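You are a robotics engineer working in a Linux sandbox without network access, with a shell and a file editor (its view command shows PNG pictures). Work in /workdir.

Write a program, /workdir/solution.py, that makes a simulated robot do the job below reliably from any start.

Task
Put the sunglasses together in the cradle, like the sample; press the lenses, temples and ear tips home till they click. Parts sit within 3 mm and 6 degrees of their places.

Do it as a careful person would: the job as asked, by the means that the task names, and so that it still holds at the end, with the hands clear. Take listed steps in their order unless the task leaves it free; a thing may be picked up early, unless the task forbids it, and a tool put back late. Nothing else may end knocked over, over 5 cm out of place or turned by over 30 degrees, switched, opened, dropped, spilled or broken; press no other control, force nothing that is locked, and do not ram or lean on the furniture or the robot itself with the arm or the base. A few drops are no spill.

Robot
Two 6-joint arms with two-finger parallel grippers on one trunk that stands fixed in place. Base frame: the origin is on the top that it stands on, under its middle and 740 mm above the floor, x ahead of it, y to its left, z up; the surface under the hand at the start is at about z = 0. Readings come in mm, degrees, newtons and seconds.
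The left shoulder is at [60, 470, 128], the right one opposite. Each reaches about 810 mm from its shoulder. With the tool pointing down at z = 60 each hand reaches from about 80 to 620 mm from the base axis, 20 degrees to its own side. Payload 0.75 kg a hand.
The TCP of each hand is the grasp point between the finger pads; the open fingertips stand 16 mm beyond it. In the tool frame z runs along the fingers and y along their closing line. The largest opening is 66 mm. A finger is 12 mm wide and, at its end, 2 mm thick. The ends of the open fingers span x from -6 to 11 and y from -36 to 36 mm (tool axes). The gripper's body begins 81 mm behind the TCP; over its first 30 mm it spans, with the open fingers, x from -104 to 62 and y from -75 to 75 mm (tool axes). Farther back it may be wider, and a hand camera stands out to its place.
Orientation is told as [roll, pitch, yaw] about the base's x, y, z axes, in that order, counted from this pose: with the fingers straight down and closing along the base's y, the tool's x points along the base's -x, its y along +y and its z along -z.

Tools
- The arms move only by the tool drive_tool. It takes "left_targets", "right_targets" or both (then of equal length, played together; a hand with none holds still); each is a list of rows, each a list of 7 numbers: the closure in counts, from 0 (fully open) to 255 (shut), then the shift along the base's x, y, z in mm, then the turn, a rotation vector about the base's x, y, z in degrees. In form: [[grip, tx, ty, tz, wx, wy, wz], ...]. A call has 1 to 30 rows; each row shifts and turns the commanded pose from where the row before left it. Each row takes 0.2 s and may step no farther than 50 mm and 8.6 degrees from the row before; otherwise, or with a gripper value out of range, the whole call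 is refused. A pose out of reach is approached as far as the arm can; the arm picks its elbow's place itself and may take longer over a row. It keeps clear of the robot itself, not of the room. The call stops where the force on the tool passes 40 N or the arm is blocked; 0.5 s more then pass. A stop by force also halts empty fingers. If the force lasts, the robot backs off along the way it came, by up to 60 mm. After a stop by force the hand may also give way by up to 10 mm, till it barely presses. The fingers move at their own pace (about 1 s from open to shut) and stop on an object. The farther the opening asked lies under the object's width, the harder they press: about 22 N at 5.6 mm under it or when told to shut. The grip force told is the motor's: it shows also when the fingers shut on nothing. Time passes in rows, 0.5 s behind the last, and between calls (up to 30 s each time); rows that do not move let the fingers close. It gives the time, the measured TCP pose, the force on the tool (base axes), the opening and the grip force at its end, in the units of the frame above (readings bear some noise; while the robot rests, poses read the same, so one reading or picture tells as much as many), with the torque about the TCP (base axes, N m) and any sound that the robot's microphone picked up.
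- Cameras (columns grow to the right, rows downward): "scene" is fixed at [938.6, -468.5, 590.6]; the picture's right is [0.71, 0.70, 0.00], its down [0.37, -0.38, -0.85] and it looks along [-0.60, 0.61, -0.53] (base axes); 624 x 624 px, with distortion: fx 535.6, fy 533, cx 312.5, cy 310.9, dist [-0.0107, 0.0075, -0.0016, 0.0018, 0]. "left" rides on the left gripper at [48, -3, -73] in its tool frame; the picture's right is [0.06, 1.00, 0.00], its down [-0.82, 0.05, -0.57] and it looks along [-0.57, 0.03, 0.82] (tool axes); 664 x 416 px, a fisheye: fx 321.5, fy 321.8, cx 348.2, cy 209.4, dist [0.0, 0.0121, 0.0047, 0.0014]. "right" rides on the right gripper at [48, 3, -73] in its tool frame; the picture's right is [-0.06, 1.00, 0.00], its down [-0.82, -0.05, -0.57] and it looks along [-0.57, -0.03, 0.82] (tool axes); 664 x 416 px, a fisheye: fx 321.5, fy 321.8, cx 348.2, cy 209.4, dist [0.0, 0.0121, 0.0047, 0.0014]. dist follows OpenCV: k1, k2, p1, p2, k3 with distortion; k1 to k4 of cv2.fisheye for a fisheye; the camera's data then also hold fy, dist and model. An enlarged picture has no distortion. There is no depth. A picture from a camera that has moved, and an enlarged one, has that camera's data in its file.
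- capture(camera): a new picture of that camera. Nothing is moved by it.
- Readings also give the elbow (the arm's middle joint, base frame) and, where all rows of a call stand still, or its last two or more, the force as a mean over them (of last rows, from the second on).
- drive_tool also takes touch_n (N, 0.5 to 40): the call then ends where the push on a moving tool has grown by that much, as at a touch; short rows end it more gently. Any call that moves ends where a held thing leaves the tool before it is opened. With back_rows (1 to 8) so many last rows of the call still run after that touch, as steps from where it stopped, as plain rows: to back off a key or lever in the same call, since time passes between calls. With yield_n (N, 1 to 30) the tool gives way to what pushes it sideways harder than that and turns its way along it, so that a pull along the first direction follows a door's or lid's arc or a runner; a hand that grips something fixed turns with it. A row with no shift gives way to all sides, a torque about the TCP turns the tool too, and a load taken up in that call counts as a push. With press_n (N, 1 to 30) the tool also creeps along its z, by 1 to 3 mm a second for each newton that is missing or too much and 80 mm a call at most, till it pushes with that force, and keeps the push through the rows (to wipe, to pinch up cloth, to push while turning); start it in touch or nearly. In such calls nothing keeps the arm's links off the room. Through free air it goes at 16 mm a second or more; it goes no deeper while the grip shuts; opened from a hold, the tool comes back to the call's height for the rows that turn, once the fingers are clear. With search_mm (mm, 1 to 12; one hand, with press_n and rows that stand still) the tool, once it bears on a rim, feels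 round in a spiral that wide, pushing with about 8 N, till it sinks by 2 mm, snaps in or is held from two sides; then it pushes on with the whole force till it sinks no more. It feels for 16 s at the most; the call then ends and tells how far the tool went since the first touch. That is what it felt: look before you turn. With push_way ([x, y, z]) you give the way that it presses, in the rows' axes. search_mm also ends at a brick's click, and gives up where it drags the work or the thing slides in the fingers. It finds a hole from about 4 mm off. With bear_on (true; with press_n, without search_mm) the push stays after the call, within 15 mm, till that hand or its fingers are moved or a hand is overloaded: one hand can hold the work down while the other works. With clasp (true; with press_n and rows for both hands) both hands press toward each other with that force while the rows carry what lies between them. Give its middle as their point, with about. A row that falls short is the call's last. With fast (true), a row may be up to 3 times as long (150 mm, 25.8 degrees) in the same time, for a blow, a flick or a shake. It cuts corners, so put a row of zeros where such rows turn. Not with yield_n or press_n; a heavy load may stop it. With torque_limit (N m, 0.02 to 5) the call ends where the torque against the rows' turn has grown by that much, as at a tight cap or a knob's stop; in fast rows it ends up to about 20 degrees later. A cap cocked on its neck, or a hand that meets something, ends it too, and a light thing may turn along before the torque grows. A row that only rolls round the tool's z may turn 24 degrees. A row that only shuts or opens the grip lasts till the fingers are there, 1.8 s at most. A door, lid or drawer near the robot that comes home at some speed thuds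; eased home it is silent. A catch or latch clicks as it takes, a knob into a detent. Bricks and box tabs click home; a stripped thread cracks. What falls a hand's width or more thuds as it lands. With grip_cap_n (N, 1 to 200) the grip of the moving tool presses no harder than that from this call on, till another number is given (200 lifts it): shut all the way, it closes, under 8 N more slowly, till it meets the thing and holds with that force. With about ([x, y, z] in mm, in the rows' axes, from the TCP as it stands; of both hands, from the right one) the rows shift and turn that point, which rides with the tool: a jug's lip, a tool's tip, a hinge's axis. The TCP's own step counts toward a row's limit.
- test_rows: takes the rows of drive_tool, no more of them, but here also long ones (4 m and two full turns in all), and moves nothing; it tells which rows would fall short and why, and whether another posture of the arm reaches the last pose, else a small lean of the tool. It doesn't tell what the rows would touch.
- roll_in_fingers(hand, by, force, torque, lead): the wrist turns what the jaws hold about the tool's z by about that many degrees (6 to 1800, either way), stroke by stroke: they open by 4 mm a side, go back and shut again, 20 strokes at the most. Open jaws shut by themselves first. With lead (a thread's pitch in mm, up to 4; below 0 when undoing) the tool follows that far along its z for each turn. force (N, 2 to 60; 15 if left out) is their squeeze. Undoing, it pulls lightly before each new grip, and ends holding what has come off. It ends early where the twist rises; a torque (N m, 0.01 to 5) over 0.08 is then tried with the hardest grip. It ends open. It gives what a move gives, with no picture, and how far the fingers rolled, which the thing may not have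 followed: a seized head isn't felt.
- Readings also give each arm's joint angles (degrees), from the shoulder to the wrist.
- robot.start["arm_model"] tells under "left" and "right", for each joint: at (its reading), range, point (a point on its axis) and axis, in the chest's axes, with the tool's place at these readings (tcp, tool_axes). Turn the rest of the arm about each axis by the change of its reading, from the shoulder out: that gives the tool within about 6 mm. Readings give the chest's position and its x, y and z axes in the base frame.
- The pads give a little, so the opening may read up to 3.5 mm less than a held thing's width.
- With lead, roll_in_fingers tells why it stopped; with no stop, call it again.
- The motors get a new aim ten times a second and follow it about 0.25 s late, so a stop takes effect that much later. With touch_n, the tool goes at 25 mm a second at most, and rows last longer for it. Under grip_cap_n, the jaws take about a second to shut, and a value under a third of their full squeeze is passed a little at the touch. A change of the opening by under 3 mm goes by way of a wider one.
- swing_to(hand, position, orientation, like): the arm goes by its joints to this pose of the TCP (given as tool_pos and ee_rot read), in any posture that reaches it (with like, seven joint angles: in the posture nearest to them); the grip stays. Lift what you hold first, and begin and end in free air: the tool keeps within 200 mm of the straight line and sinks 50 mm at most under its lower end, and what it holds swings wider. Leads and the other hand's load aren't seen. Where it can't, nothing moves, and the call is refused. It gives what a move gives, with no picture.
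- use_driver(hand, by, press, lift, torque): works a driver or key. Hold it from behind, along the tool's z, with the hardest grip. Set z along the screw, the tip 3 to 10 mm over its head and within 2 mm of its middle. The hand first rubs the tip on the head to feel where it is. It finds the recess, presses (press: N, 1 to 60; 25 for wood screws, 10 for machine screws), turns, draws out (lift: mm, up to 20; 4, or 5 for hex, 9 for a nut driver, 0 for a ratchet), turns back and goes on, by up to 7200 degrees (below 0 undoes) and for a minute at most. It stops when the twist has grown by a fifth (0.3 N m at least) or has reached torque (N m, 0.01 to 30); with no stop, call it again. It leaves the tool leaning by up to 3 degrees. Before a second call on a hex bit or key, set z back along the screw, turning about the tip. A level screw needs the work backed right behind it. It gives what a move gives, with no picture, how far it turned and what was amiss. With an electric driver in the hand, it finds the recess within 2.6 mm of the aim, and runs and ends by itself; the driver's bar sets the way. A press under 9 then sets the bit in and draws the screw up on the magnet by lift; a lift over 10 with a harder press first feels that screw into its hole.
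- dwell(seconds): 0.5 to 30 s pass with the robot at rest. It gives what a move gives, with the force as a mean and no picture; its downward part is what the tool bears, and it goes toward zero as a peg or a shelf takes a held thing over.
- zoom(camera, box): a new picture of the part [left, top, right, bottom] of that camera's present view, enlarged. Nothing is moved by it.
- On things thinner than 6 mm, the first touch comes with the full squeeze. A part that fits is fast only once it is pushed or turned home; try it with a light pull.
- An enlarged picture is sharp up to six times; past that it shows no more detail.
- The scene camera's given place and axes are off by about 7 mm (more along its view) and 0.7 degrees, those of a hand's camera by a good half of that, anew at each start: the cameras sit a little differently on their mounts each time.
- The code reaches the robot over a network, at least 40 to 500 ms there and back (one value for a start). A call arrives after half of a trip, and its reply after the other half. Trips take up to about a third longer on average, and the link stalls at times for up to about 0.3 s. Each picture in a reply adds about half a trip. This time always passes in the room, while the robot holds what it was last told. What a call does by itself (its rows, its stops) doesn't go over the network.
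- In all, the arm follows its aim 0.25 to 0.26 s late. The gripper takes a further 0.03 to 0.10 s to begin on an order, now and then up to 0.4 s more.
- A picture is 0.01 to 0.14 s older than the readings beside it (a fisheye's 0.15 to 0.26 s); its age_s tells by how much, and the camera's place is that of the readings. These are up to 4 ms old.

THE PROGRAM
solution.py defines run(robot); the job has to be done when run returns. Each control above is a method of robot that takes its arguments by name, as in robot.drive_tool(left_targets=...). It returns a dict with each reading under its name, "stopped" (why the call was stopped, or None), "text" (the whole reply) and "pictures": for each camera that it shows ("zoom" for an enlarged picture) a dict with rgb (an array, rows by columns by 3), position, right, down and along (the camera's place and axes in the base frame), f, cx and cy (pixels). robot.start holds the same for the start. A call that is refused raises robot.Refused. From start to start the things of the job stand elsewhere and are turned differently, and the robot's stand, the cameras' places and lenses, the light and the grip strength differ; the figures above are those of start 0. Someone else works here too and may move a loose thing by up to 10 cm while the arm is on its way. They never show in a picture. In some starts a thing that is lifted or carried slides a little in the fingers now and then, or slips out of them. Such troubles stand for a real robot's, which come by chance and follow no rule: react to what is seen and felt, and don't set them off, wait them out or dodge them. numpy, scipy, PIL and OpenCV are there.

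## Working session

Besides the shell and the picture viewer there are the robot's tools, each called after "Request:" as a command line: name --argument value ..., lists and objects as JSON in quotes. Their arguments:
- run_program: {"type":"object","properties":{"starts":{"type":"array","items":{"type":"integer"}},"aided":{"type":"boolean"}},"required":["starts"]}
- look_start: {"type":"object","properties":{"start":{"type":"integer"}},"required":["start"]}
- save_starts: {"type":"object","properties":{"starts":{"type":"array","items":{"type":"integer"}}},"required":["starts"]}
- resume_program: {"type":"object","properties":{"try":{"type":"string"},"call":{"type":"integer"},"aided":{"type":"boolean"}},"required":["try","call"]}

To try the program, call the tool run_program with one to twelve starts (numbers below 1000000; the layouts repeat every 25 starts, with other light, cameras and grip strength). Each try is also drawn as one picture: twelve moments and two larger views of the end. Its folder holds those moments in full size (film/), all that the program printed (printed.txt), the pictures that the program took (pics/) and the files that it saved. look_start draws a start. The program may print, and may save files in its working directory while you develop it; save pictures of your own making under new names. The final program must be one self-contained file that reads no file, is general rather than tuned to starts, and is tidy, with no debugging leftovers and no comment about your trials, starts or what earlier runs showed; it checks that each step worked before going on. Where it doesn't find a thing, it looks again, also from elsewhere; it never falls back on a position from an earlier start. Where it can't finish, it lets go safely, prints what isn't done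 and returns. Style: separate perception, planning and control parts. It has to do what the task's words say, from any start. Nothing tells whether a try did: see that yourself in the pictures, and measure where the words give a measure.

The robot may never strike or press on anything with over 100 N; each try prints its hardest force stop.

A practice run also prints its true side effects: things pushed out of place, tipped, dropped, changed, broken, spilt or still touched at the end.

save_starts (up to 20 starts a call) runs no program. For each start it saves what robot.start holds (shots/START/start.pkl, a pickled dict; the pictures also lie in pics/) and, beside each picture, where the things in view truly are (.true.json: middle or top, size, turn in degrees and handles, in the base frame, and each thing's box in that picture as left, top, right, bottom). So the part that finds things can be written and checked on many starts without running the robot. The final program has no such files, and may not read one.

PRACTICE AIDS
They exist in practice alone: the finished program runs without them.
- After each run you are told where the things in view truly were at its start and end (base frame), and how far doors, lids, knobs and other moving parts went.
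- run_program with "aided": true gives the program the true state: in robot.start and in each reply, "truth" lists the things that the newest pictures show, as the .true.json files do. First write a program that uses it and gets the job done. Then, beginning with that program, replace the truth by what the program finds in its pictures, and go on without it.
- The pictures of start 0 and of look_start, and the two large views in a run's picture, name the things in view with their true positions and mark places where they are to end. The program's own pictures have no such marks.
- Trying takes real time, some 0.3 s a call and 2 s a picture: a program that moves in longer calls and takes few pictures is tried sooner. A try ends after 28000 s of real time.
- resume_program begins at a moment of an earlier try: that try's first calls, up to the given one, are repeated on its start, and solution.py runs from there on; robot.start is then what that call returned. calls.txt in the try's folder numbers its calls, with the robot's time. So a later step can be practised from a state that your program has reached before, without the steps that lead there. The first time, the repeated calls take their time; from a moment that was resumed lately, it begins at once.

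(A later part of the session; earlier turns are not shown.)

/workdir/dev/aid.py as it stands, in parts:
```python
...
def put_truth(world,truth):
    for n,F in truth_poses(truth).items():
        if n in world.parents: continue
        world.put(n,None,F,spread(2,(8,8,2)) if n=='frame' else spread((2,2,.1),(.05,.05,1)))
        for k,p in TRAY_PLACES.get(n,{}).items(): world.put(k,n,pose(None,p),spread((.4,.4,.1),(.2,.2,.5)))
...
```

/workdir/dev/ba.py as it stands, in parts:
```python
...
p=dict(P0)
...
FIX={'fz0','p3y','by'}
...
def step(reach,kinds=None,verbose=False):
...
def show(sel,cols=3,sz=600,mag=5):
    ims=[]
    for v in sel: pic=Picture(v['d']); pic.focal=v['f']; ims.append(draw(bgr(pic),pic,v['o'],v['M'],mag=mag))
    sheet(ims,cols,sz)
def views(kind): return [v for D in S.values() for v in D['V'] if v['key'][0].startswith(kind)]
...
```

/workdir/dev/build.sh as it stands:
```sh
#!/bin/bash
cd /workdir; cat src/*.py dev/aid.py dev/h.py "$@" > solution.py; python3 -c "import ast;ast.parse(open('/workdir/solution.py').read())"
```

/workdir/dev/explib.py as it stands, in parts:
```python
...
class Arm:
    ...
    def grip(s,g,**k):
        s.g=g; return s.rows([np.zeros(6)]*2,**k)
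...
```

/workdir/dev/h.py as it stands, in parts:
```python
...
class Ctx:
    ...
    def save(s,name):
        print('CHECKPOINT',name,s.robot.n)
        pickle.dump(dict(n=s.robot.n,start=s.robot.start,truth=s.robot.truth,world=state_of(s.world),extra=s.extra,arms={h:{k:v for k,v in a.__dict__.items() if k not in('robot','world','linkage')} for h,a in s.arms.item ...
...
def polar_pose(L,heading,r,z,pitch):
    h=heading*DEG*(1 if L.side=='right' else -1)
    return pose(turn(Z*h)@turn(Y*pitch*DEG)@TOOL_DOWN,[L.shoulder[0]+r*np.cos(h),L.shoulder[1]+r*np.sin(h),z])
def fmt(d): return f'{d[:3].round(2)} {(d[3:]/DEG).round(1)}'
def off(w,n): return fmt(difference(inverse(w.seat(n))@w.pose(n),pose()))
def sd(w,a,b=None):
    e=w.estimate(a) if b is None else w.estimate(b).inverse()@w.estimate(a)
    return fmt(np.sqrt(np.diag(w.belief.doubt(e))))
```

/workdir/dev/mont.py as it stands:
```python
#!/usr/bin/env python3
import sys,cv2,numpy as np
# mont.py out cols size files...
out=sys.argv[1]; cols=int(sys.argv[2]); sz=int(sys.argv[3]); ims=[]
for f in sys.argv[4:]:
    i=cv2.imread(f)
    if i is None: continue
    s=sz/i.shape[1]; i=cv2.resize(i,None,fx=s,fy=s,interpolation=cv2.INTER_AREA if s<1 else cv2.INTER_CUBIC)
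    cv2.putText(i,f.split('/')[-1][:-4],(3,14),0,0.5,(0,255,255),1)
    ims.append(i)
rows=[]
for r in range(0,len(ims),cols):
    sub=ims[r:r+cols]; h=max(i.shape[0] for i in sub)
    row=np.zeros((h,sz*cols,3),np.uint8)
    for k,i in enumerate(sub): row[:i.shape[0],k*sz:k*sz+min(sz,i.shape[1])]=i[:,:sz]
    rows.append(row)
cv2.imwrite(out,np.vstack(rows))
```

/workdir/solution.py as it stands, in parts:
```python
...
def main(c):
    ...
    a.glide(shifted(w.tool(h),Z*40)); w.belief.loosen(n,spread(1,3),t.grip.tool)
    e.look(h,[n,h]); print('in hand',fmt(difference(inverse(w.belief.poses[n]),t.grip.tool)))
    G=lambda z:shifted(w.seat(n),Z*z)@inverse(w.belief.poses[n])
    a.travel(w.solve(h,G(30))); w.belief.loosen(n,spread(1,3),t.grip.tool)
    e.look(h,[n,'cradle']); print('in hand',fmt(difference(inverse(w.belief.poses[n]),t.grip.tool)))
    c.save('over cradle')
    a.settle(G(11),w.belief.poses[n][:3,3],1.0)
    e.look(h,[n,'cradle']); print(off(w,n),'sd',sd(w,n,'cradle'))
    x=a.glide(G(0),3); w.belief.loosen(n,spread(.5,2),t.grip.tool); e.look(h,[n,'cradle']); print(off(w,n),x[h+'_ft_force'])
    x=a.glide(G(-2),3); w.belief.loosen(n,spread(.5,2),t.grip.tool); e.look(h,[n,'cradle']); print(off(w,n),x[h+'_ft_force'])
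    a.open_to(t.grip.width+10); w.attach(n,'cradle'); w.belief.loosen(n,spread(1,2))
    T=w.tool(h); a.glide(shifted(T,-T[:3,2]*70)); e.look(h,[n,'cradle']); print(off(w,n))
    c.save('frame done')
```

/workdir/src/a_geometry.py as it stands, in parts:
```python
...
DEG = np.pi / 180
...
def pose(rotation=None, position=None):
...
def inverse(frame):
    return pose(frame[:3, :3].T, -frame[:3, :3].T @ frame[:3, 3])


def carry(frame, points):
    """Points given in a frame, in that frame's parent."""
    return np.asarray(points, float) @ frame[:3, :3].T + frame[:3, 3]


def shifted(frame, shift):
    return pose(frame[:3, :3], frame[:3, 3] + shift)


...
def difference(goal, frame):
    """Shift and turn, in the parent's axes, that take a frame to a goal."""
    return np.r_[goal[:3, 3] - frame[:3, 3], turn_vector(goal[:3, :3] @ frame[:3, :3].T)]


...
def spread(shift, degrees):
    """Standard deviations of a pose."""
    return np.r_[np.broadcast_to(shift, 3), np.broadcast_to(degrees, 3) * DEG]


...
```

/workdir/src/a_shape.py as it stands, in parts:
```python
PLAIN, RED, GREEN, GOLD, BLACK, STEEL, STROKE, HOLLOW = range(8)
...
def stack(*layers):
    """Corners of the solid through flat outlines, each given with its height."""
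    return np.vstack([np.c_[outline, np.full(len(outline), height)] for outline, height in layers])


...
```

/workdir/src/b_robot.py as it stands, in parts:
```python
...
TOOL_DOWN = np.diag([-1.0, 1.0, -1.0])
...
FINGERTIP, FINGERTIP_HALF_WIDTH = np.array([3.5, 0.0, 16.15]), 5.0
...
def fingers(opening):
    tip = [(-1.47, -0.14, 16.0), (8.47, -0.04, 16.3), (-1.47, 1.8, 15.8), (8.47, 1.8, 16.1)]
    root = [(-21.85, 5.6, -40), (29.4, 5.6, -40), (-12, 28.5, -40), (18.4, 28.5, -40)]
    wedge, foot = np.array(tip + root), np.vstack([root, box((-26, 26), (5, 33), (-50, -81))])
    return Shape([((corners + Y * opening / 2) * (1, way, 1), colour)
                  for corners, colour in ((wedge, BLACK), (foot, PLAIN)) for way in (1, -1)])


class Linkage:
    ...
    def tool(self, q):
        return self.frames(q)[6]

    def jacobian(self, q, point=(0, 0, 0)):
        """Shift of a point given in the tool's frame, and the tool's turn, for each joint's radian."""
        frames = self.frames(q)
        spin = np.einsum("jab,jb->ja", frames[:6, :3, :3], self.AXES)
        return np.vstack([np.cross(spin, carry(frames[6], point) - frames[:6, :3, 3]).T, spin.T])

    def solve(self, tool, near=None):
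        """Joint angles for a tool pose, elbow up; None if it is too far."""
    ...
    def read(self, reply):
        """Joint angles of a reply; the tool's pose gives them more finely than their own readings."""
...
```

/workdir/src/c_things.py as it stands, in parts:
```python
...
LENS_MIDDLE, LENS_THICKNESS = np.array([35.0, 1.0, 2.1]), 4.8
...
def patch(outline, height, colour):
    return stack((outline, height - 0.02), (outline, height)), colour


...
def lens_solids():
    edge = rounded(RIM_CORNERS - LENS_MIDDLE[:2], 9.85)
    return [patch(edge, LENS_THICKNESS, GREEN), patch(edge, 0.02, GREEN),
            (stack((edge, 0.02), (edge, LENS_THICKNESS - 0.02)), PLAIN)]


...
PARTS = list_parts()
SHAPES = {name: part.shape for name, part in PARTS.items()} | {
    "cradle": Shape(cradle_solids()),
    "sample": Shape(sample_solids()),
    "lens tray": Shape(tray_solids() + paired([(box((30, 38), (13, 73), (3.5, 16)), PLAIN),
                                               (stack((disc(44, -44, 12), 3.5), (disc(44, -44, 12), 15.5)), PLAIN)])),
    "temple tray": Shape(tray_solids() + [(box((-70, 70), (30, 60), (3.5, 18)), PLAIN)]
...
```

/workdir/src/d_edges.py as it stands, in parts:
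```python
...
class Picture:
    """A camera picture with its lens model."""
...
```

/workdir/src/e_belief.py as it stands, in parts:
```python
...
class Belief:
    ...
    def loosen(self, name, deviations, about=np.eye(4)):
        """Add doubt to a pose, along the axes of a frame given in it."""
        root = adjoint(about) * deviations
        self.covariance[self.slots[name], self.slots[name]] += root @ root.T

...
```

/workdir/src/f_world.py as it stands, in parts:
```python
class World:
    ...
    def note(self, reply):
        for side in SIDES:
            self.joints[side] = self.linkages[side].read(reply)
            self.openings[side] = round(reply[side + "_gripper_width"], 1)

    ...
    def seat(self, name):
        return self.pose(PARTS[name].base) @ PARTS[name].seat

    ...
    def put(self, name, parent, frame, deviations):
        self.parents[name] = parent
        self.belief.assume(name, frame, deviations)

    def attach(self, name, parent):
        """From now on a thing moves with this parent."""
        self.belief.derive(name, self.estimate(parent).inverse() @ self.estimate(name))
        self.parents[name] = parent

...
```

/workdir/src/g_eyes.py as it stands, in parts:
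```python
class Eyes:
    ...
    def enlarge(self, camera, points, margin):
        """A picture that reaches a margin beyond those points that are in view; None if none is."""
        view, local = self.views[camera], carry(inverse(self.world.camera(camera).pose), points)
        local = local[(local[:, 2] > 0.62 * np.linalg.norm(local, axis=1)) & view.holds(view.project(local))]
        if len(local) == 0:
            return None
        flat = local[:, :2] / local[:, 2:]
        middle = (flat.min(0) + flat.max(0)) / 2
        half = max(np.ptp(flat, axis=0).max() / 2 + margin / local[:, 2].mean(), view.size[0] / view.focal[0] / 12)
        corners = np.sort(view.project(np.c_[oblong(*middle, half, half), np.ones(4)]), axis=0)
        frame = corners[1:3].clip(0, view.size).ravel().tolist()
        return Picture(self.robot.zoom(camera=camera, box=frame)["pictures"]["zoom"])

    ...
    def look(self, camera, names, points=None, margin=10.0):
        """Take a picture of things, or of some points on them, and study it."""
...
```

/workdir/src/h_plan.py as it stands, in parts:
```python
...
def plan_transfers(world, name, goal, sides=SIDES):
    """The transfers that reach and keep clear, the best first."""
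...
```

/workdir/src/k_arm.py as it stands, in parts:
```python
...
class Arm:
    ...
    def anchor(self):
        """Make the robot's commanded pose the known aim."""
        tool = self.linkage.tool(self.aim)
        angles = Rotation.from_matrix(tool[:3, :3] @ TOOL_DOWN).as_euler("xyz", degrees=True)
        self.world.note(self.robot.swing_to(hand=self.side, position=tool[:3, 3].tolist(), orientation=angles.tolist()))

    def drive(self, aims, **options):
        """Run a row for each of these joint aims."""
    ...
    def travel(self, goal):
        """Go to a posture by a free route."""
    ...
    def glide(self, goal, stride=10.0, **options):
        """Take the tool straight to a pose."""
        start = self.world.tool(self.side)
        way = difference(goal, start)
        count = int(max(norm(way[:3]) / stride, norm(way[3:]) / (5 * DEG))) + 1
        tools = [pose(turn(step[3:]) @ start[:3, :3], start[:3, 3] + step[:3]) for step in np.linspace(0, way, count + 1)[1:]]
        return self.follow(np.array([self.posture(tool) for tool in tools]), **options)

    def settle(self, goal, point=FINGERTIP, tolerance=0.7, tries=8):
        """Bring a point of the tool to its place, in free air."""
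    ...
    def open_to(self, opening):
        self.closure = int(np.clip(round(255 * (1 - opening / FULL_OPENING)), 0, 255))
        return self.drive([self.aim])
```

View /tmp/m.jpg

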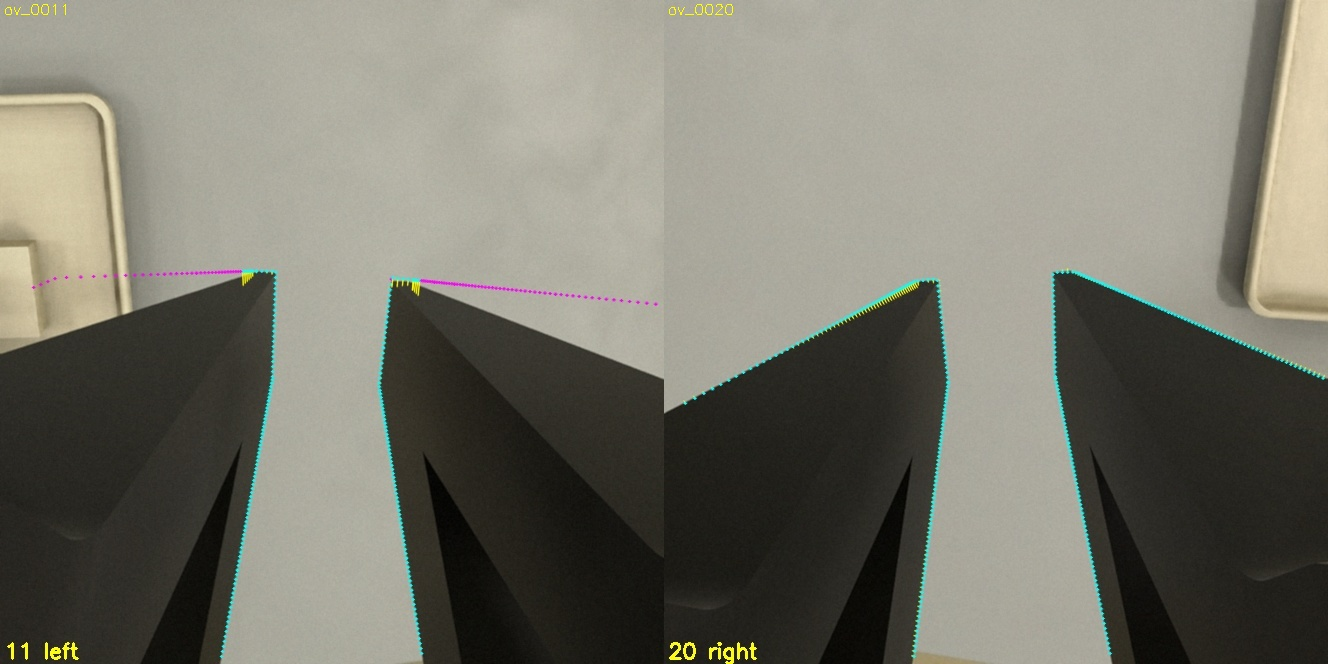

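```bash
cd /workdir; ls -la /tmp/ba.pkl; cat > /tmp/a3.py <<'E'
exec(open('/workdir/dev/ba.py').read())
p.update(fbx1=22,fby0=5.6,fox1=21,fby1=28.9,fy1=1.5,fz2=15.8); P0.update(fbx1=22,fy1=1.5,fz2=15.8); FIX|={'fbx1','fz2','fby1'}
for r in (14,8,5): step({'fing':r})
step({},verbose=True)
print([round(v['sup'],2) for v in views('fing')])
show(views('fing')[1::3]+views('fing')[2::3],4,380)
pickle.dump(p,open('/tmp/p3.pkl','wb'))
E
python3 /tmp/a3.py
```

```text
-rw-r--r-- 1 agent agent 950903 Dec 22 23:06 /tmp/ba.pkl
{'fing': [0.81, 0.26], 'crad': [1.0, 0.38], 'temp': [0.81, 0.51], 'tip': [0.7, 0.87], 'fram': [0.9, 0.42], 'lens': [0.79, 0.71]}
{'fing': [0.99, 0.26], 'crad': [1.0, 0.1], 'temp': [0.85, 0.17], 'tip': [0.97, 0.27], 'fram': [0.92, 0.18], 'lens': [0.95, 0.16]}
{'fing': [0.99, 0.22], 'crad': [1.0, 0.1], 'temp': [0.85, 0.16], 'tip': [0.98, 0.23], 'fram': [0.92, 0.17], 'lens': [0.96, 0.11]}
{'fing': [1.0, 0.19], 'crad': [1.0, 0.1], 'temp': [0.85, 0.16], 'tip': [0.98, 0.21], 'fram': [0.92, 0.17], 'lens': [0.96, 0.11]}
s0x=49.71, s0y=10.56, s1x=19.74, s1y=9.57, s2x=28.96, s2y=-8.51, s3x=45.14, s3y=-6.97, sr=11.73, c0x=49.69, c0y=10.41, c1x=19.75, c1y=9.42, c2x=28.93, c2y=-8.41, c3x=45.11, c3y=-6.86, p0y=-7.20, p1x=33.99, p1y=27.69, p2x=36.99, p2y=-25.39, p3x=78.78, pr=2.95, ph0=-0.28, ph1=3.58, ph2=6.60, pr2=1.24, ro=13.76, ri=10.68, rl=8.16, rz=0.13(±0.2), rh=4.90(±0.2), lh=2.18(±0.2), bx=68.44, ba=6.38, bb=8.36, bh=12.82(±0.2), br=1.79, ha=2.46, hb=4.48, gy=10.26, gb=3.26, gz0=0.45(±0.2), gz1=4.93(±0.2), nx=9.79, ny=0.72, na=0.47, nl=5.07, nt=0.73, nz1=10.28(±0.2), lr=9.84, le=1.20(±2.0), lz1=4.70(±0.2), lz0=0.00(±2.0), lf=1.20(±2.0), ta0=2.87, tb0=6.81, tz0=7.31(±0.2), tgt=1.10, ph=0.00(±2.0), ez0=26.51(±0.2), erh=5.02, ey1=-0.29, ta=2.49, tb=5.77, tz1=41.38(±0.2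), tz2=84.94, tdx=-3.00, ta2=2.36, tb2=3.20, tr=1.85, tz3=100.03(±0.2), tz4=102.11, tr2=0.93, tpx=-2.99, tgz0=11.13(±0.2), tgz1=31.14(±0.2), tgb=4.08, er0=5.01, er1=4.82, er2=4.46, er3=4.01, ez1=33.57(±0.2), ey2=-7.07, ez2=46.11(±0.2), ey3=-17.04, ez3=55.16(±0.2), ecz=3.00(±2.0), fx0=-1.50, fx1=8.40, fy0=-0.13, fy1=1.70, fz1=16.37, fbx0=-21.80, fby0=5.59, fox0=-20.00(±8.0), fox1=18.56, fy0b=-0.02, fby0b=3.00(±8.0)
19 left cam [-2.04  2.96  7.68] [-0.37  0.19 -0.05] f% -0.02 dq [-0.72 -0.03 -0.23  2.22  0.27  0.51] base [ 0.03 -2.63 -0.04] [0.22 0.12] len -0.1 0.0
19 right cam [-0.52 -0.97 -2.17] [-0.17  0.28  0.15] f% -0.07 dq [ 0.69  0.01 -0.35 -2.55  0.69 -2.51] base [-0.34  2.38 -0.64] [-0.2   0.14] len -0.1 0.1
6 left cam [-1.4  -1.82  0.58] [ 0.03  0.13 -0.52] f% 0.03 dq [-0.46  0.1  -0.77  1.84  1.05  1.08] base [-1.6  -1.5  -0.61] [0.12 0.3 ] len 0.1 0.1
6 right cam [-0.26  0.94 -3.36] [-0.15 -0.24  0.01] f% 0.01 dq [-0.85  0.14  0.2   2.52 -2.41  1.79] base [-7.41 -0.54 -0.2 ] [-0.16 -0.33] len 0.0 -0.2
4 left cam [ 0.84 -2.35 -1.75] [-0.13  0.25  0.05] f% -0.07 dq [-1.42 -0.24  0.46  4.29  2.4   1.8 ] base [10.64 -3.55  0.7 ] [0.44 0.04] len -0.0 0.2
4 right cam [ 2.26 -4.14 -3.1 ] [-0.07 -0.27 -0.08] f% -0.23 dq [ 0.55 -0.03 -0.17 -2.57 -0.99 -4.15] base [-5.85  2.91 -0.04] [-0.19  0.13] len 0.0 0.0
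[np.float64(0.9), np.float64(1.0), np.float64(0.97), np.float64(0.99), np.float64(1.0), np.float64(1.0), np.float64(1.0), np.float64(1.0), np.float64(0.99), np.float64(1.0), np.float64(1.0), np.float64(0.99), np.float64(0.99), np.float64(1.0), np.float64(0.98), np.float64(1.0), np.float64(0.93), np.float64(1.0)]
```

View /tmp/m.jpg

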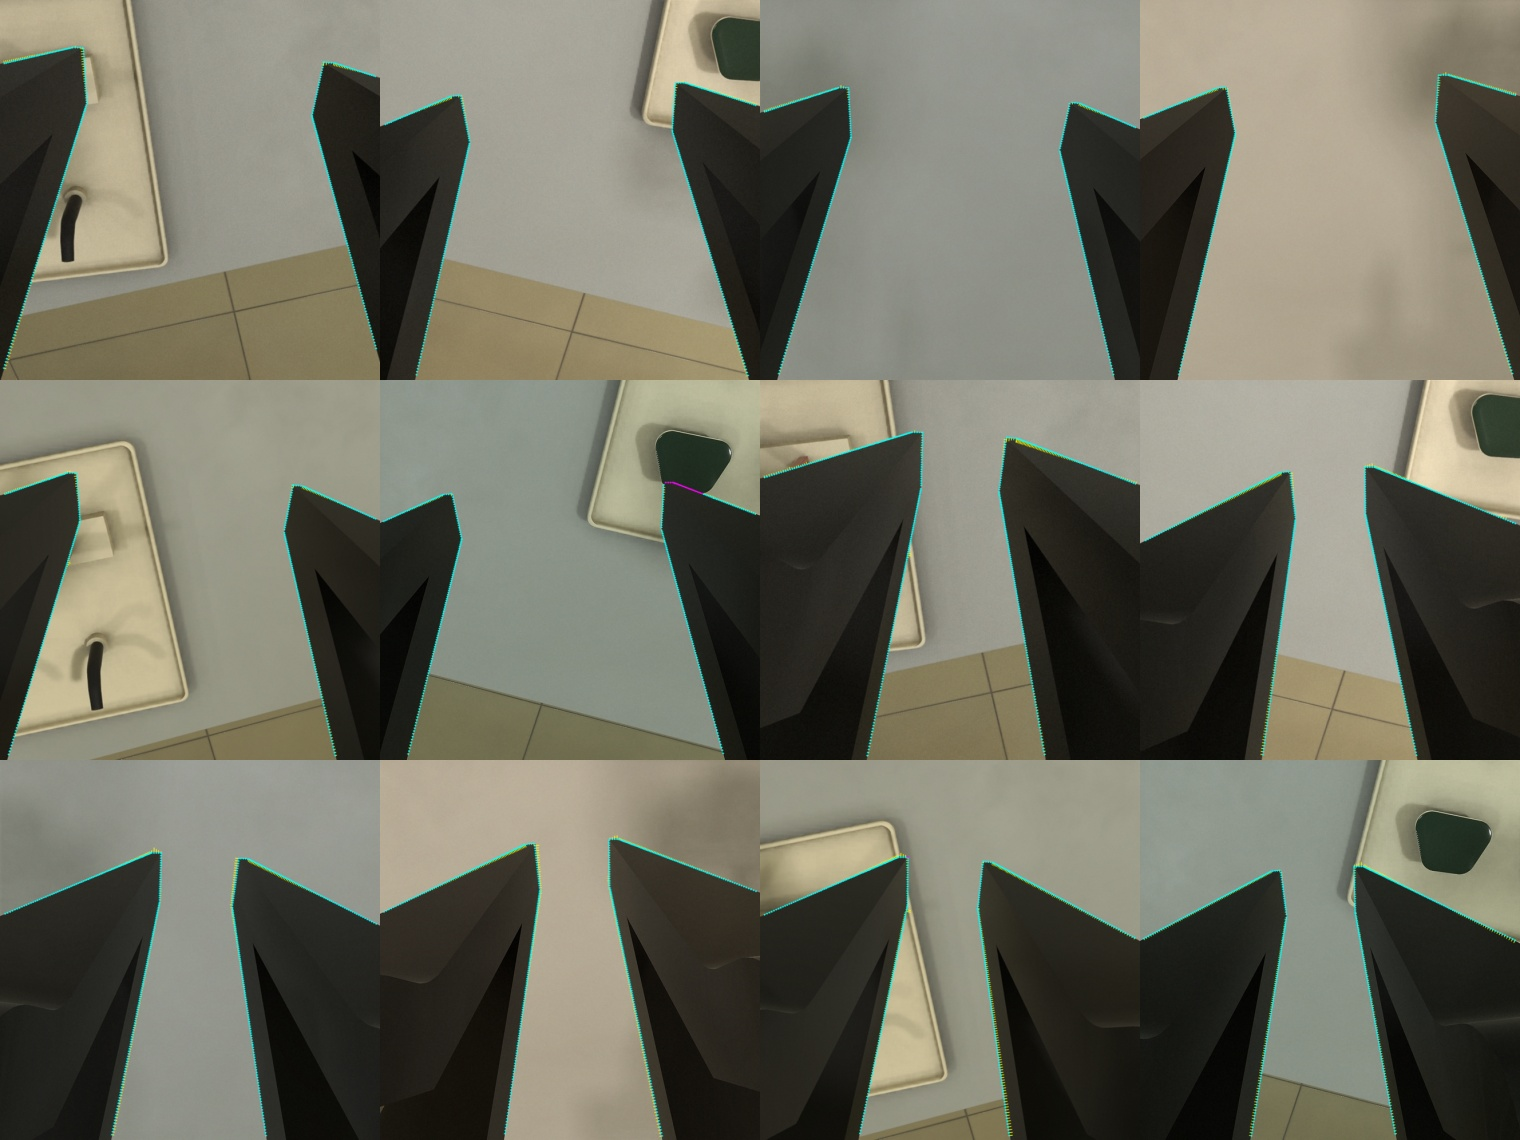

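```bash
cd /workdir; python3 - <<'E'
s=open('src/b_robot.py').read()
a=s.index("    tip = [("); b=s.index("    wedge, foot")
s=s[:a]+'''    tip = [(-1.5, -0.13, 16.0), (8.4, -0.02, 16.37), (-1.5, 1.7, 15.8), (8.4, 1.7, 16.17)]
    root = [(-21.8, 5.6, -40), (22, 5.6, -40), (-12, 28.9, -40), (18.56, 28.9, -40)]
'''+s[b:]
open('src/b_robot.py','w').write(s)
s=open('src/g_eyes.py').read()
s=s.replace('''        return Picture(self.robot.zoom''','''        self.world.note(self.robot.dwell(seconds=0.5))
        return Picture(self.robot.zoom''')
open('src/g_eyes.py','w').write(s)
E
cat > dev/xlib.py <<'E'
def prepare(c):
    w,e,A,r=c.world,c.eyes,c.arms,c.robot
    for h,a in A.items():
        a.aim=a.linkage.solve(pose(TOOL_DOWN,w.tool(h)[:3,3]+Z*25)); a.anchor()
    put_truth(w,r.truth.values())
    for h,a in A.items():
        a.travel(w.solve(h,polar_pose(a.linkage,50,270,290,10)))
        r.capture(camera=h); put_truth(w,r.truth.values())
        park(c,h)
        for o in (20,50):
            a.open_to(o); e.look(h,[h],tips(w,h),22)
    c.save('ready')
def park(c,h): c.arms[h].travel(c.world.solve(h,polar_pose(c.arms[h].linkage,10,270,290,10)))
def tips(w,h): return carry(w.tool(h),fingers(w.openings[h]).points[:16][[0,1,2,3,8,9,10,11]])
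def back(T,d): return shifted(T,-T[:3,2]*d)
def inhand(w,n,t): print('in hand',fmt(difference(inverse(w.belief.poses[n])@pose(None,FINGERTIP),t.grip.tool@pose(None,FINGERTIP))))
def pick(c,n,t=None):
    w,e,A,r=c.world,c.eyes,c.arms,c.robot
    t=t or next(plan_transfers(w,n,w.seat(n))); h=t.side; a=A[h]; P=PARTS[n]; print('PICK',n,h,t.grip.tool.round(2).tolist())
    a.open_to(t.grip.width+16)
    a.travel(w.solve(h,back(w.seat(n)@t.grip.tool,t.retreat+20))); e.look(h,[P.base],margin=25)
    a.travel(w.solve(h,back(w.pose(n)@t.grip.tool,t.retreat))); e.look(h,[n],margin=25); print(sd(w,n,h))
    a.glide(back(w.pose(n)@t.grip.tool,t.retreat-10))
    a.glide(back(w.pose(n)@t.grip.tool,20)); e.look(h,[n]); print(sd(w,n,h))
    a.settle(w.pose(n)@t.grip.tool,tolerance=np.array([1.5,1.5,.8])); e.look(h,[n])
    x=a.open_to(0); print('width',x[h+'_gripper_width'],x[h+'_finger_force'])
    w.belief.loosen(n,spread(1,2),t.grip.tool@pose(None,FINGERTIP)); w.attach(n,h)
    e.look(h,[n]); inhand(w,n,t)
    a.glide(shifted(w.tool(h),Z*(P.depth+25)),5); w.belief.loosen(n,spread(1,3),t.grip.tool@pose(None,FINGERTIP))
    e.look(h,[n]); inhand(w,n,t)
    a.travel(w.solve(h,above(w,n,P.depth+20))); w.belief.loosen(n,spread(1,3),t.grip.tool@pose(None,FINGERTIP))
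    e.look(h,[n,P.base],carry(w.pose(n),P.shape.points),25); inhand(w,n,t)
    c.extra['grip']=t.grip.tool; c.extra['width']=t.grip.width; c.extra['retreat']=t.retreat
    c.save('holding '+n); return t
def above(w,n,z): return shifted(w.seat(n),Z*z)@inverse(w.belief.poses[n])
def relook(c,n,h,x=None):
    w=c.world; P=PARTS[n]
    w.belief.loosen(n,spread(.5,2),c.extra['grip']@pose(None,FINGERTIP)); w.belief.loosen('cradle',spread((.3,.3,0),(0,0,.1)))
    if n!='frame': w.belief.loosen('frame',spread((.4,.4,.1),(.1,.1,.3)))
    c.eyes.look(h,[n,P.base],carry(w.pose(n),P.shape.points)); print('OFF',off(w,n),'sd',sd(w,n,P.base),x and x[h+'_ft_force'])
E
cat > dev/x1.py <<'E'
CK=None
def main(c):
    w,e,A,r=c.world,c.eyes,c.arms,c.robot
    prepare(c)
    for n in ('frame','left lens'):
        t=pick(c,n); h=t.side; a=A[h]; P=PARTS[n]
        a.settle(above(w,n,P.depth+3),w.belief.poses[n][:3,3],np.array([.7,.7,2])); relook(c,n,h)
        for i in range(2):
            x=a.glide(above(w,n,-i),2); relook(c,n,h,x)
        a.open_to(t.grip.width+10); w.attach(n,P.base); w.belief.loosen(n,spread(1,2))
        a.glide(back(w.tool(h),70)); e.look(h,[n,P.base]); print(off(w,n))
        c.save(n+' done')
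E
dev/build.sh dev/xlib.py dev/x1.py
```

```text
(no output)
```

Request:
run_program --starts '[19]' --aided true

```text
start 19: the program ran to its end; ended at 102 s after 104 calls; force stops 0; side effects: none; picture: runs/013_start19/film.png
truly, at the start (base frame, mm): frame cradle middle [277.0, -45.0, 11.0], turned -163.0 degrees; sunglasses frame middle [443.0, -30.0, 7.0], turned 112.0 degrees; left tinted lens middle [305.0, -211.0, 19.0], turned 96.0 degrees; right tinted lens middle [315.0, -299.0, 19.0], turned 96.0 degrees; left temple middle [346.0, 231.0, 62.0], turned 83.0 degrees; right temple middle [355.0, 309.0, 62.0], turned 83.0 degrees; ear tip middle [438.0, 220.0, 41.0], turned 83.0 degrees; ear tip middle [447.0, 299.0, 41.0], turned 83.0 degrees; job tray middle [395.0, 265.0, 14.0], turned 83.0 degrees; job tray middle [266.0, -260.0, 8.0], turned 96.0 degrees; mounted sample middle [117.0, 160.0, 90.0], turned 116.0 degrees
truly, at the end (base frame, mm): frame cradle middle [277.0, -45.0, 11.0], turned -163.0 degrees; sunglasses frame middle [276.0, -46.0, 21.0], turned -163.0 degrees; left tinted lens middle [309.0, -35.0, 20.0], turned -163.0 degrees; right tinted lens middle [315.0, -299.0, 19.0], turned 96.0 degrees; left temple middle [346.0, 231.0, 62.0], turned 83.0 degrees; right temple middle [355.0, 309.0, 62.0], turned 83.0 degrees; ear tip middle [438.0, 220.0, 41.0], turned 83.0 degrees; ear tip middle [447.0, 299.0, 41.0], turned 83.0 degrees; job tray middle [266.0, -260.0, 8.0], turned 96.0 degrees; mounted sample middle [117.0, 160.0, 90.0], turned 116.0 degrees; job tray middle [395.0, 265.0, 14.0], turned 83.0 degrees
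21] [ 0.13  0.57  0.43 -0.12 -0.06 -0.35] [-0.01 -0.78 -0.48  0.22 -0.   -0.15]
      step [ 0.07 -1.15 -1.66]
   settle [-0.34  0.32 -0.82] [ 0.01  0.6   0.41 -0.12 -0.08 -0.39] [-0.01 -0.74 -0.51  0.22 -0.03 -0.2 ]
      step [-0.87  1.32  0.01]
   settle [-0.12  0.55 -0.29] [ 0.26  0.57  0.34 -0.12 -0.08 -0.13] [ 0.01 -0.74 -0.51  0.22 -0.06 -0.2 ]
  [77] look right: left lens 0.74 n339 [ 0.    0.11 -0.09] [ 0.  -0.1  0. ]
width 35.6 32.8
  [80] look right: left lens 0.70 n292 [ 0.26 -0.1  -0.08] [ 0.1 -0.2  0.5]
in hand [-0.04  0.11  0.04] [-0.6 -0.1  0. ]
  [83] look right: left lens 0.75 n292 [ 0.01 -0.02  0.06] [-0.  0. -0.]
in hand [-0.04  0.12 -0.01] [-0.5 -0.2  0. ]
  [86] look right: left lens 0.81 n201 [-0.63  0.25 -0.32] [ 0.4 -2.1  0.6]; frame 0.86 n169 [0.09 0.02 0.01] [ 0.  -0.2  0. ]
in hand [ 0.67 -0.09  0.27] [-0.9  1.9 -0.6]
CHECKPOINT holding left lens 86
   settle [ 0.07 -0.1   4.35] [ 0.25 -0.57  0.43 -0.12 -0.06  0.35] [ 0.07 -1.39 -0.24  0.04 -0.12 -0.09]
      step [3.09 2.26 6.14]
   settle [0.25 1.24 3.3 ] [ 0.05 -0.21 -0.75 -0.04  0.39  0.26] [ 0.07 -1.39 -0.71  0.16  0.38 -0.23]
      step [-2.34 -1.98  2.08]
   settle [0.04 1.01 0.61] [ 0.19 -0.63 -0.16 -0.08  0.03  0.36] [ 0.07 -1.48 -0.3   0.16  0.33 -0.21]
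      step [ 0.73  1.19 -2.5 ]
   settle [0.32 0.79 0.41] [ 0.13 -0.17 -0.41 -0.03 -0.09  0.36] [ 0.07 -1.48 -0.3   0.16  0.28 -0.2 ]
      step [-0.28  0.28 -1.  ]
   settle [0.32 0.69 0.31] [ 0.17 -0.08 -0.34 -0.03 -0.13  0.37] [ 0.07 -1.48 -0.3   0.16  0.17 -0.18]
      step [-0.6  -2.04  0.43]
   settle [-0.09  0.02  0.32] [ 0.12 -0.52  0.32 -0.05 -0.1   0.31] [ 0.07 -1.48 -0.3   0.16  0.12 -0.18]
  [94] look right: left lens 0.74 n295 [-0.14  0.02 -0.29] [-0.2  0.6 -0.3]; frame 0.95 n171 [0.48 0.68 0.01] [-0.2  0.2  0.1]
OFF [-0.55 -0.52  5.41] [ 0.3  0.1 -0.3] sd [0.16 0.1  0.34] [0.4 0.4 0.2] None
  [97] look right: left lens 0.88 n229 [ 0.93 -0.22  0.59] [ 0.   1.4 -0.4]; frame 0.91 n223 [0.2  0.19 0.16] [-0.  -0.3  0. ]
OFF [0.26 0.12 1.29] [-0.   1.7 -0.5] sd [0.15 0.09 0.33] [0.4 0.4 0.2] [2.8, 4.6, 1.6]
  [100] look right: left lens 0.76 n291 [ 0.17 -0.02  0.29] [ 0.1 -0.   0.1]; frame 0.96 n187 [-0.22  0.53 -0.09] [-0.   0.3 -0.2]
OFF [0.47 0.06 2.02] [-0.4  0.1  0.3] sd [0.15 0.09 0.32] [0.4 0.4 0.2] [-4.2, -8.2, 0.2]
  [104] look right: left lens 0.60 n186 [0.06 1.05 2.44] [-2.5 -1.4 -0.2]; frame 0.89 n326 [-0.18 -0.43  0.05] [ 0.  -0.1 -0.1]
[1.17 0.3  4.56] [-2.8 -1.6  0.5]
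CHECKPOINT left lens done 104
```

```bash
cd /workdir; cat runs/013_start19/printed.txt | head -60; python3 dev/mont.py /tmp/m.jpg 6 260 $(ls runs/013_start19/ov_*.jpg | tail -n +5)
```

```text
  [8] look left: left 1.00 n304 [ 7.5   1.28 -3.75] [0.2 0.2 0.3]
  [11] look left: left 0.99 n197 [ 0.21 -0.13 -0.2 ] [0.1 0.2 0. ]
  [17] look right: right 1.00 n280 [-1.44  0.25  1.98] [ 0.1  0.1 -0.3]
  [20] look right: right 1.00 n214 [ 0.15  0.02 -0.18] [0.1 0.  0.1]
CHECKPOINT ready 20
PICK frame right [[1.0, -0.0, 0.0, -73.0], [-0.0, -1.0, 0.0, 11.26], [0.0, 0.0, -1.0, 20.15], [0.0, 0.0, 0.0, 1.0]]
  [24] look right: cradle 1.00 n186 [ 2.55 -7.71  3.62] [-1.8 -1.5 -3.5]
  [27] look right: frame 0.98 n295 [-1.53  0.11  0.54] [-0.  -0.6 -1. ]
[0.34 0.23 0.63] [0.5 0.7 0.2]
  [31] look right: frame 0.99 n328 [-0.05  0.36 -0.01] [ 0.1 -0.1 -0. ]
[0.28 0.2  0.43] [0.3 0.4 0.2]
   settle [-0.24  1.44  2.58] [ 0.25  0.57  0.43 -0.12 -0.06  0.35] [ 0.1  -1.34 -0.09  0.07 -0.39 -0.2 ]
      step [2.72 3.87 7.17]
   settle [-0.07  0.45  1.5 ] [ 0.26  0.51 -0.46 -0.14  0.1   0.43] [ 0.12 -1.43 -0.13  0.04 -0.33 -0.08]
      step [ 2.15 -1.73  1.58]
   settle [-0.45  0.35  1.19] [-0.06  0.51 -0.53 -0.07  0.19  0.12] [ 0.12 -1.43 -0.28  0.12 -0.13 -0.08]
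      step [ 0.36 -0.47  1.15]
   settle [-0.4   0.39  0.38] [-0.11  0.43 -0.44 -0.09  0.08  0.07] [ 0.12 -1.43 -0.29  0.12 -0.09 -0.08]
  [37] look right: frame 0.99 n324 [-0.22 -0.25  0.03] [-0.1 -0.1 -0. ]
width 16.3 32.8
  [40] look right: frame 0.97 n326 [-0.   -0.01  0.6 ] [ 0.4 -0.6 -0.3]
in hand [-0.16  0.08  0.16] [1.1 1.4 0.1]
  [43] look right: frame 0.98 n328 [-0.01 -0.07 -0.06] [ 0.2  0.  -0.1]
in hand [-0.18  0.03  0.14] [0.9 1.3 0.2]
  [46] look right: frame 0.96 n286 [-0.12  0.05 -0.34] [-0.5  0.2  0.1]; cradle 1.00 n108 [ 0.29 -0.44  0.08] [0.1 0.  0. ]
in hand [0.04 0.02 0.31] [1.4 1.1 0.1]
CHECKPOINT holding frame 46
   settle [ 0.94  0.21 -2.65] [-0.25  0.57  0.43 -0.12 -0.06  0.35] [ 0.   -0.99 -0.51  0.21 -0.16 -0.13]
      step [2.94 3.41 1.43]
   settle [0.74 0.24 0.39] [-0.26  0.56 -0.47 -0.14  0.07  0.32] [-0.01 -1.01 -0.57  0.18 -0.14 -0.13]
      step [ 0.14 -0.33  0.64]
   settle [ 0.53 -0.18  0.6 ] [-0.27  0.49 -0.38 -0.13  0.08  0.29] [-0.04 -1.13 -0.49  0.17 -0.12 -0.13]
  [51] look right: frame 0.97 n328 [ 0.16 -0.16  0.12] [ 0.2  0.1 -0.1]; cradle 0.97 n32 [ 0.06 -0.06  0.31] [-0.  0. -0.]
OFF [ 0.33 -0.47  9.29] [ 0.7 -0.4 -0.1] sd [0.13 0.16 0.47] [0.5 0.5 0.2] None
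  [54] look right: frame 0.97 n328 [ 0.05 -0.05  0.  ] [ 0.1  0.2 -0.1]; cradle 0.98 n82 [0.06 0.09 0.1 ] [-0.1 -0.2 -0. ]
OFF [ 0.18 -1.1   0.18] [ 0.1  0.1 -0.1] sd [0.11 0.13 0.43] [0.5 0.4 0.2] [2.6, 4.7, 3.0]
  [57] look right: frame 0.97 n327 [ 0.   -0.05  0.31] [ 0.1 -0.3 -0.1]; cradle 0.90 n107 [0.15 0.06 0.23] [-0.1 -0.2 -0. ]
OFF [ 0.43 -1.3   0.06] [ 0.1 -0.1 -0.1] sd [0.11 0.13 0.41] [0.4 0.4 0.2] [1.7, 3.6, 3.7]
  [61] look right: frame 1.00 n311 [ 0.18 -0.23 -0.17] [0.2 0.4 0.3]; cradle 1.00 n52 [-0.08 -0.08  0.24] [-0.1  0.   0. ]
[ 0.37 -1.14 -0.08] [0.3 0.2 0.1]
CHECKPOINT frame done 61
PICK left lens right [[1.0, -0.06, 0.0, -4.49], [-0.06, -1.0, 0.0, 0.32], [0.0, 0.0, -1.0, 18.15], [0.0, 0.0, 0.0, 1.0]]
  [65] look right: frame 0.88 n350 [-0.11  0.22  0.11] [-0.  -0.2 -0.1]
  [68] look right: left lens 0.78 n231 [-1.23 -0.61 -0.03] [-0.  -0.  -0.2]
[0.3  0.22 0.36] [0.3 0.3 0.2]
  [72] look right: left lens 0.74 n334 [-0.06 -0.31  0.19] [-0.  0.  0.]
[0.25 0.18 0.27] [0.2 0.2 0.2]
   settle [-1.04 -0.57 -2.21] [ 0.13  0.57  0.43 -0.12 -0.06 -0.35] [-0.01 -0.78 -0.48  0.22 -0.   -0.15]
      step [ 0.07 -1.15 -1.66]
   settle [-0.34  0.32 -0.82] [ 0.01  0.6   0.41 -0.12 -0.08 -0.39] [-0.01 -0.74 -0.51  0.22 -0.03 -0.2 ]
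      step [-0.87  1.32  0.01]
   settle [-0.12  0.55 -0.29] [ 0.26  0.57  0.34 -0.12 -0.08 -0.13] [ 0.01 -0.74 -0.51  0.22 -0.06 -0.2 ]
  [77] look right: left lens 0.74 n339 [ 0.    0.11 -0.09] [ 0.  -0.1  0. ]
width 35.6 32.8
  [80] look right: left lens 0.70 n292 [ 0.26 -0.1  -0.08] [ 0.1 -0.2  0.5]
in hand [-0.04  0.11  0.04] [-0.6 -0.1  0. ]
  [83] look right: left lens 0.75 n292 [ 0.01 -0.02  0.06] [-0.  0. -0.]
in hand [-0.04  0.12 -0.01] [-0.5 -0.2  0. ]
  [86] look right: left lens 0.81 n201 [-0.63  0.25 -0.32] [ 0.4 -2.1  0.6]; frame 0.86 n169 [0.09 0.02 0.01] [ 0.  -0.2  0. ]
in hand [ 0.67 -0.09  0.27] [-0.9  1.9 -0.6]
```

View /tmp/m.jpg

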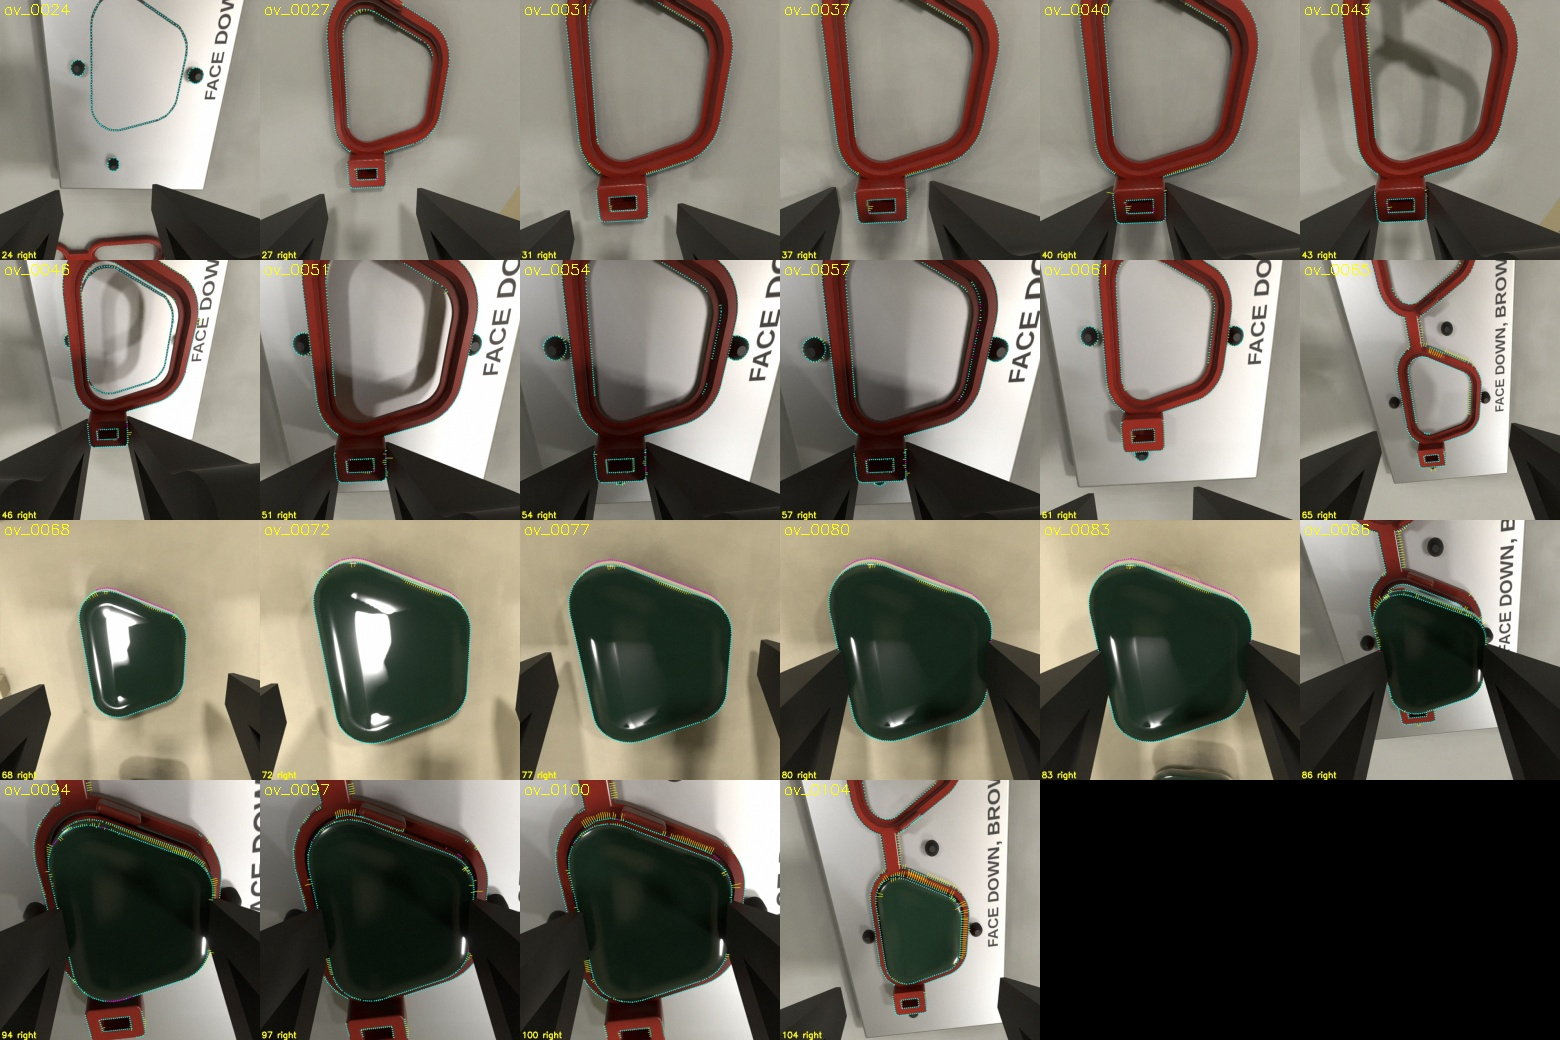

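```bash
cd /workdir; python3 - <<'E'
s=open('src/c_things.py').read()
s=s.replace('''    return [patch(edge, LENS_THICKNESS, GREEN), patch(edge, 0.02, GREEN),
            (stack((edge, 0.02), (edge, LENS_THICKNESS - 0.02)), PLAIN)]''','''    return [patch(edge, LENS_THICKNESS, GREEN), (stack((edge, 0), (edge, LENS_THICKNESS - 0.02)), PLAIN)]''')
open('src/c_things.py','w').write(s)
E
cat >> dev/xlib.py <<'E'
KJ=np.array([43,265,227,20,37,10.4])*1000
def push(c,h,forces,point=FINGERTIP):
    a=c.arms[h]; w=c.world; q0=a.joints; p0=carry(w.tool(h),point)
    for F in forces:
        tau=a.linkage.jacobian(q0,point)[:3].T@np.array(F,float)
        x=a.drive([q0+a.sag+tau/KJ+a.BANDS*np.tanh(3*tau/KJ/a.BANDS)]*3)
        print('push',F,'moved',carry(w.tool(h),point)-p0,'dq',(a.joints-q0)/DEG,'lag',(a.aim-a.joints-a.sag)/DEG,'tau',tau/1000,x.get(h+'_mean force'),x[h+'_ft_torque'])
E
cat > dev/x2.py <<'E'
CK='/workdir/runs/013_start19/ck_104.pkl'
def main(c):
    w,e,A,r=c.world,c.eyes,c.arms,c.robot; h='right'; a=A[h]; n='left lens'
    w.put(n,'frame',shifted(PARTS[n].seat,Z),spread(.7,1.5)); e.look(h,[n,'frame'],carry(w.pose(n),SHAPES[n].points),15); print(off(w,n))
    a.open_to(0)
    T=w.seat(n)@c.extra['grip']; T=shifted(T,Z*4.5)
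    a.settle(shifted(T,Z*3),tolerance=1.5); a.glide(T,2)
    print('tip z over lens seat',carry(inverse(w.seat(n))@w.tool(h),FINGERTIP))
    push(c,h,[(0,0,-f) for f in (1,2,4,6,8,10,12,15,18,21,25,10,1)])
    print('tip z over lens seat',carry(inverse(w.seat(n))@w.tool(h),FINGERTIP))
    a.glide(back(w.tool(h),40)); w.belief.loosen(n,spread(.7,1.5)); w.belief.loosen('frame',spread((.5,.5,0),(0,0,.3))); e.look(h,[n,'frame'],carry(w.pose(n),SHAPES[n].points),15); print(off(w,n))
    park(c,h)
    n='left temple'; t=pick(c,n); h=t.side; a=A[h]; P=PARTS[n]
    e.look(h,[n],carry(w.pose(n),[[0,0,4]]),12)
    a.settle(above(w,n,P.depth+3),w.belief.poses[n][:3,3],np.array([.5,.5,2])); relook(c,n,h)
    c.save('over')
    for i in range(2):
        x=a.glide(above(w,n,3-3*i),2); relook(c,n,h,x)
E
dev/build.sh dev/xlib.py dev/x2.py
```

```text
(no output)
```

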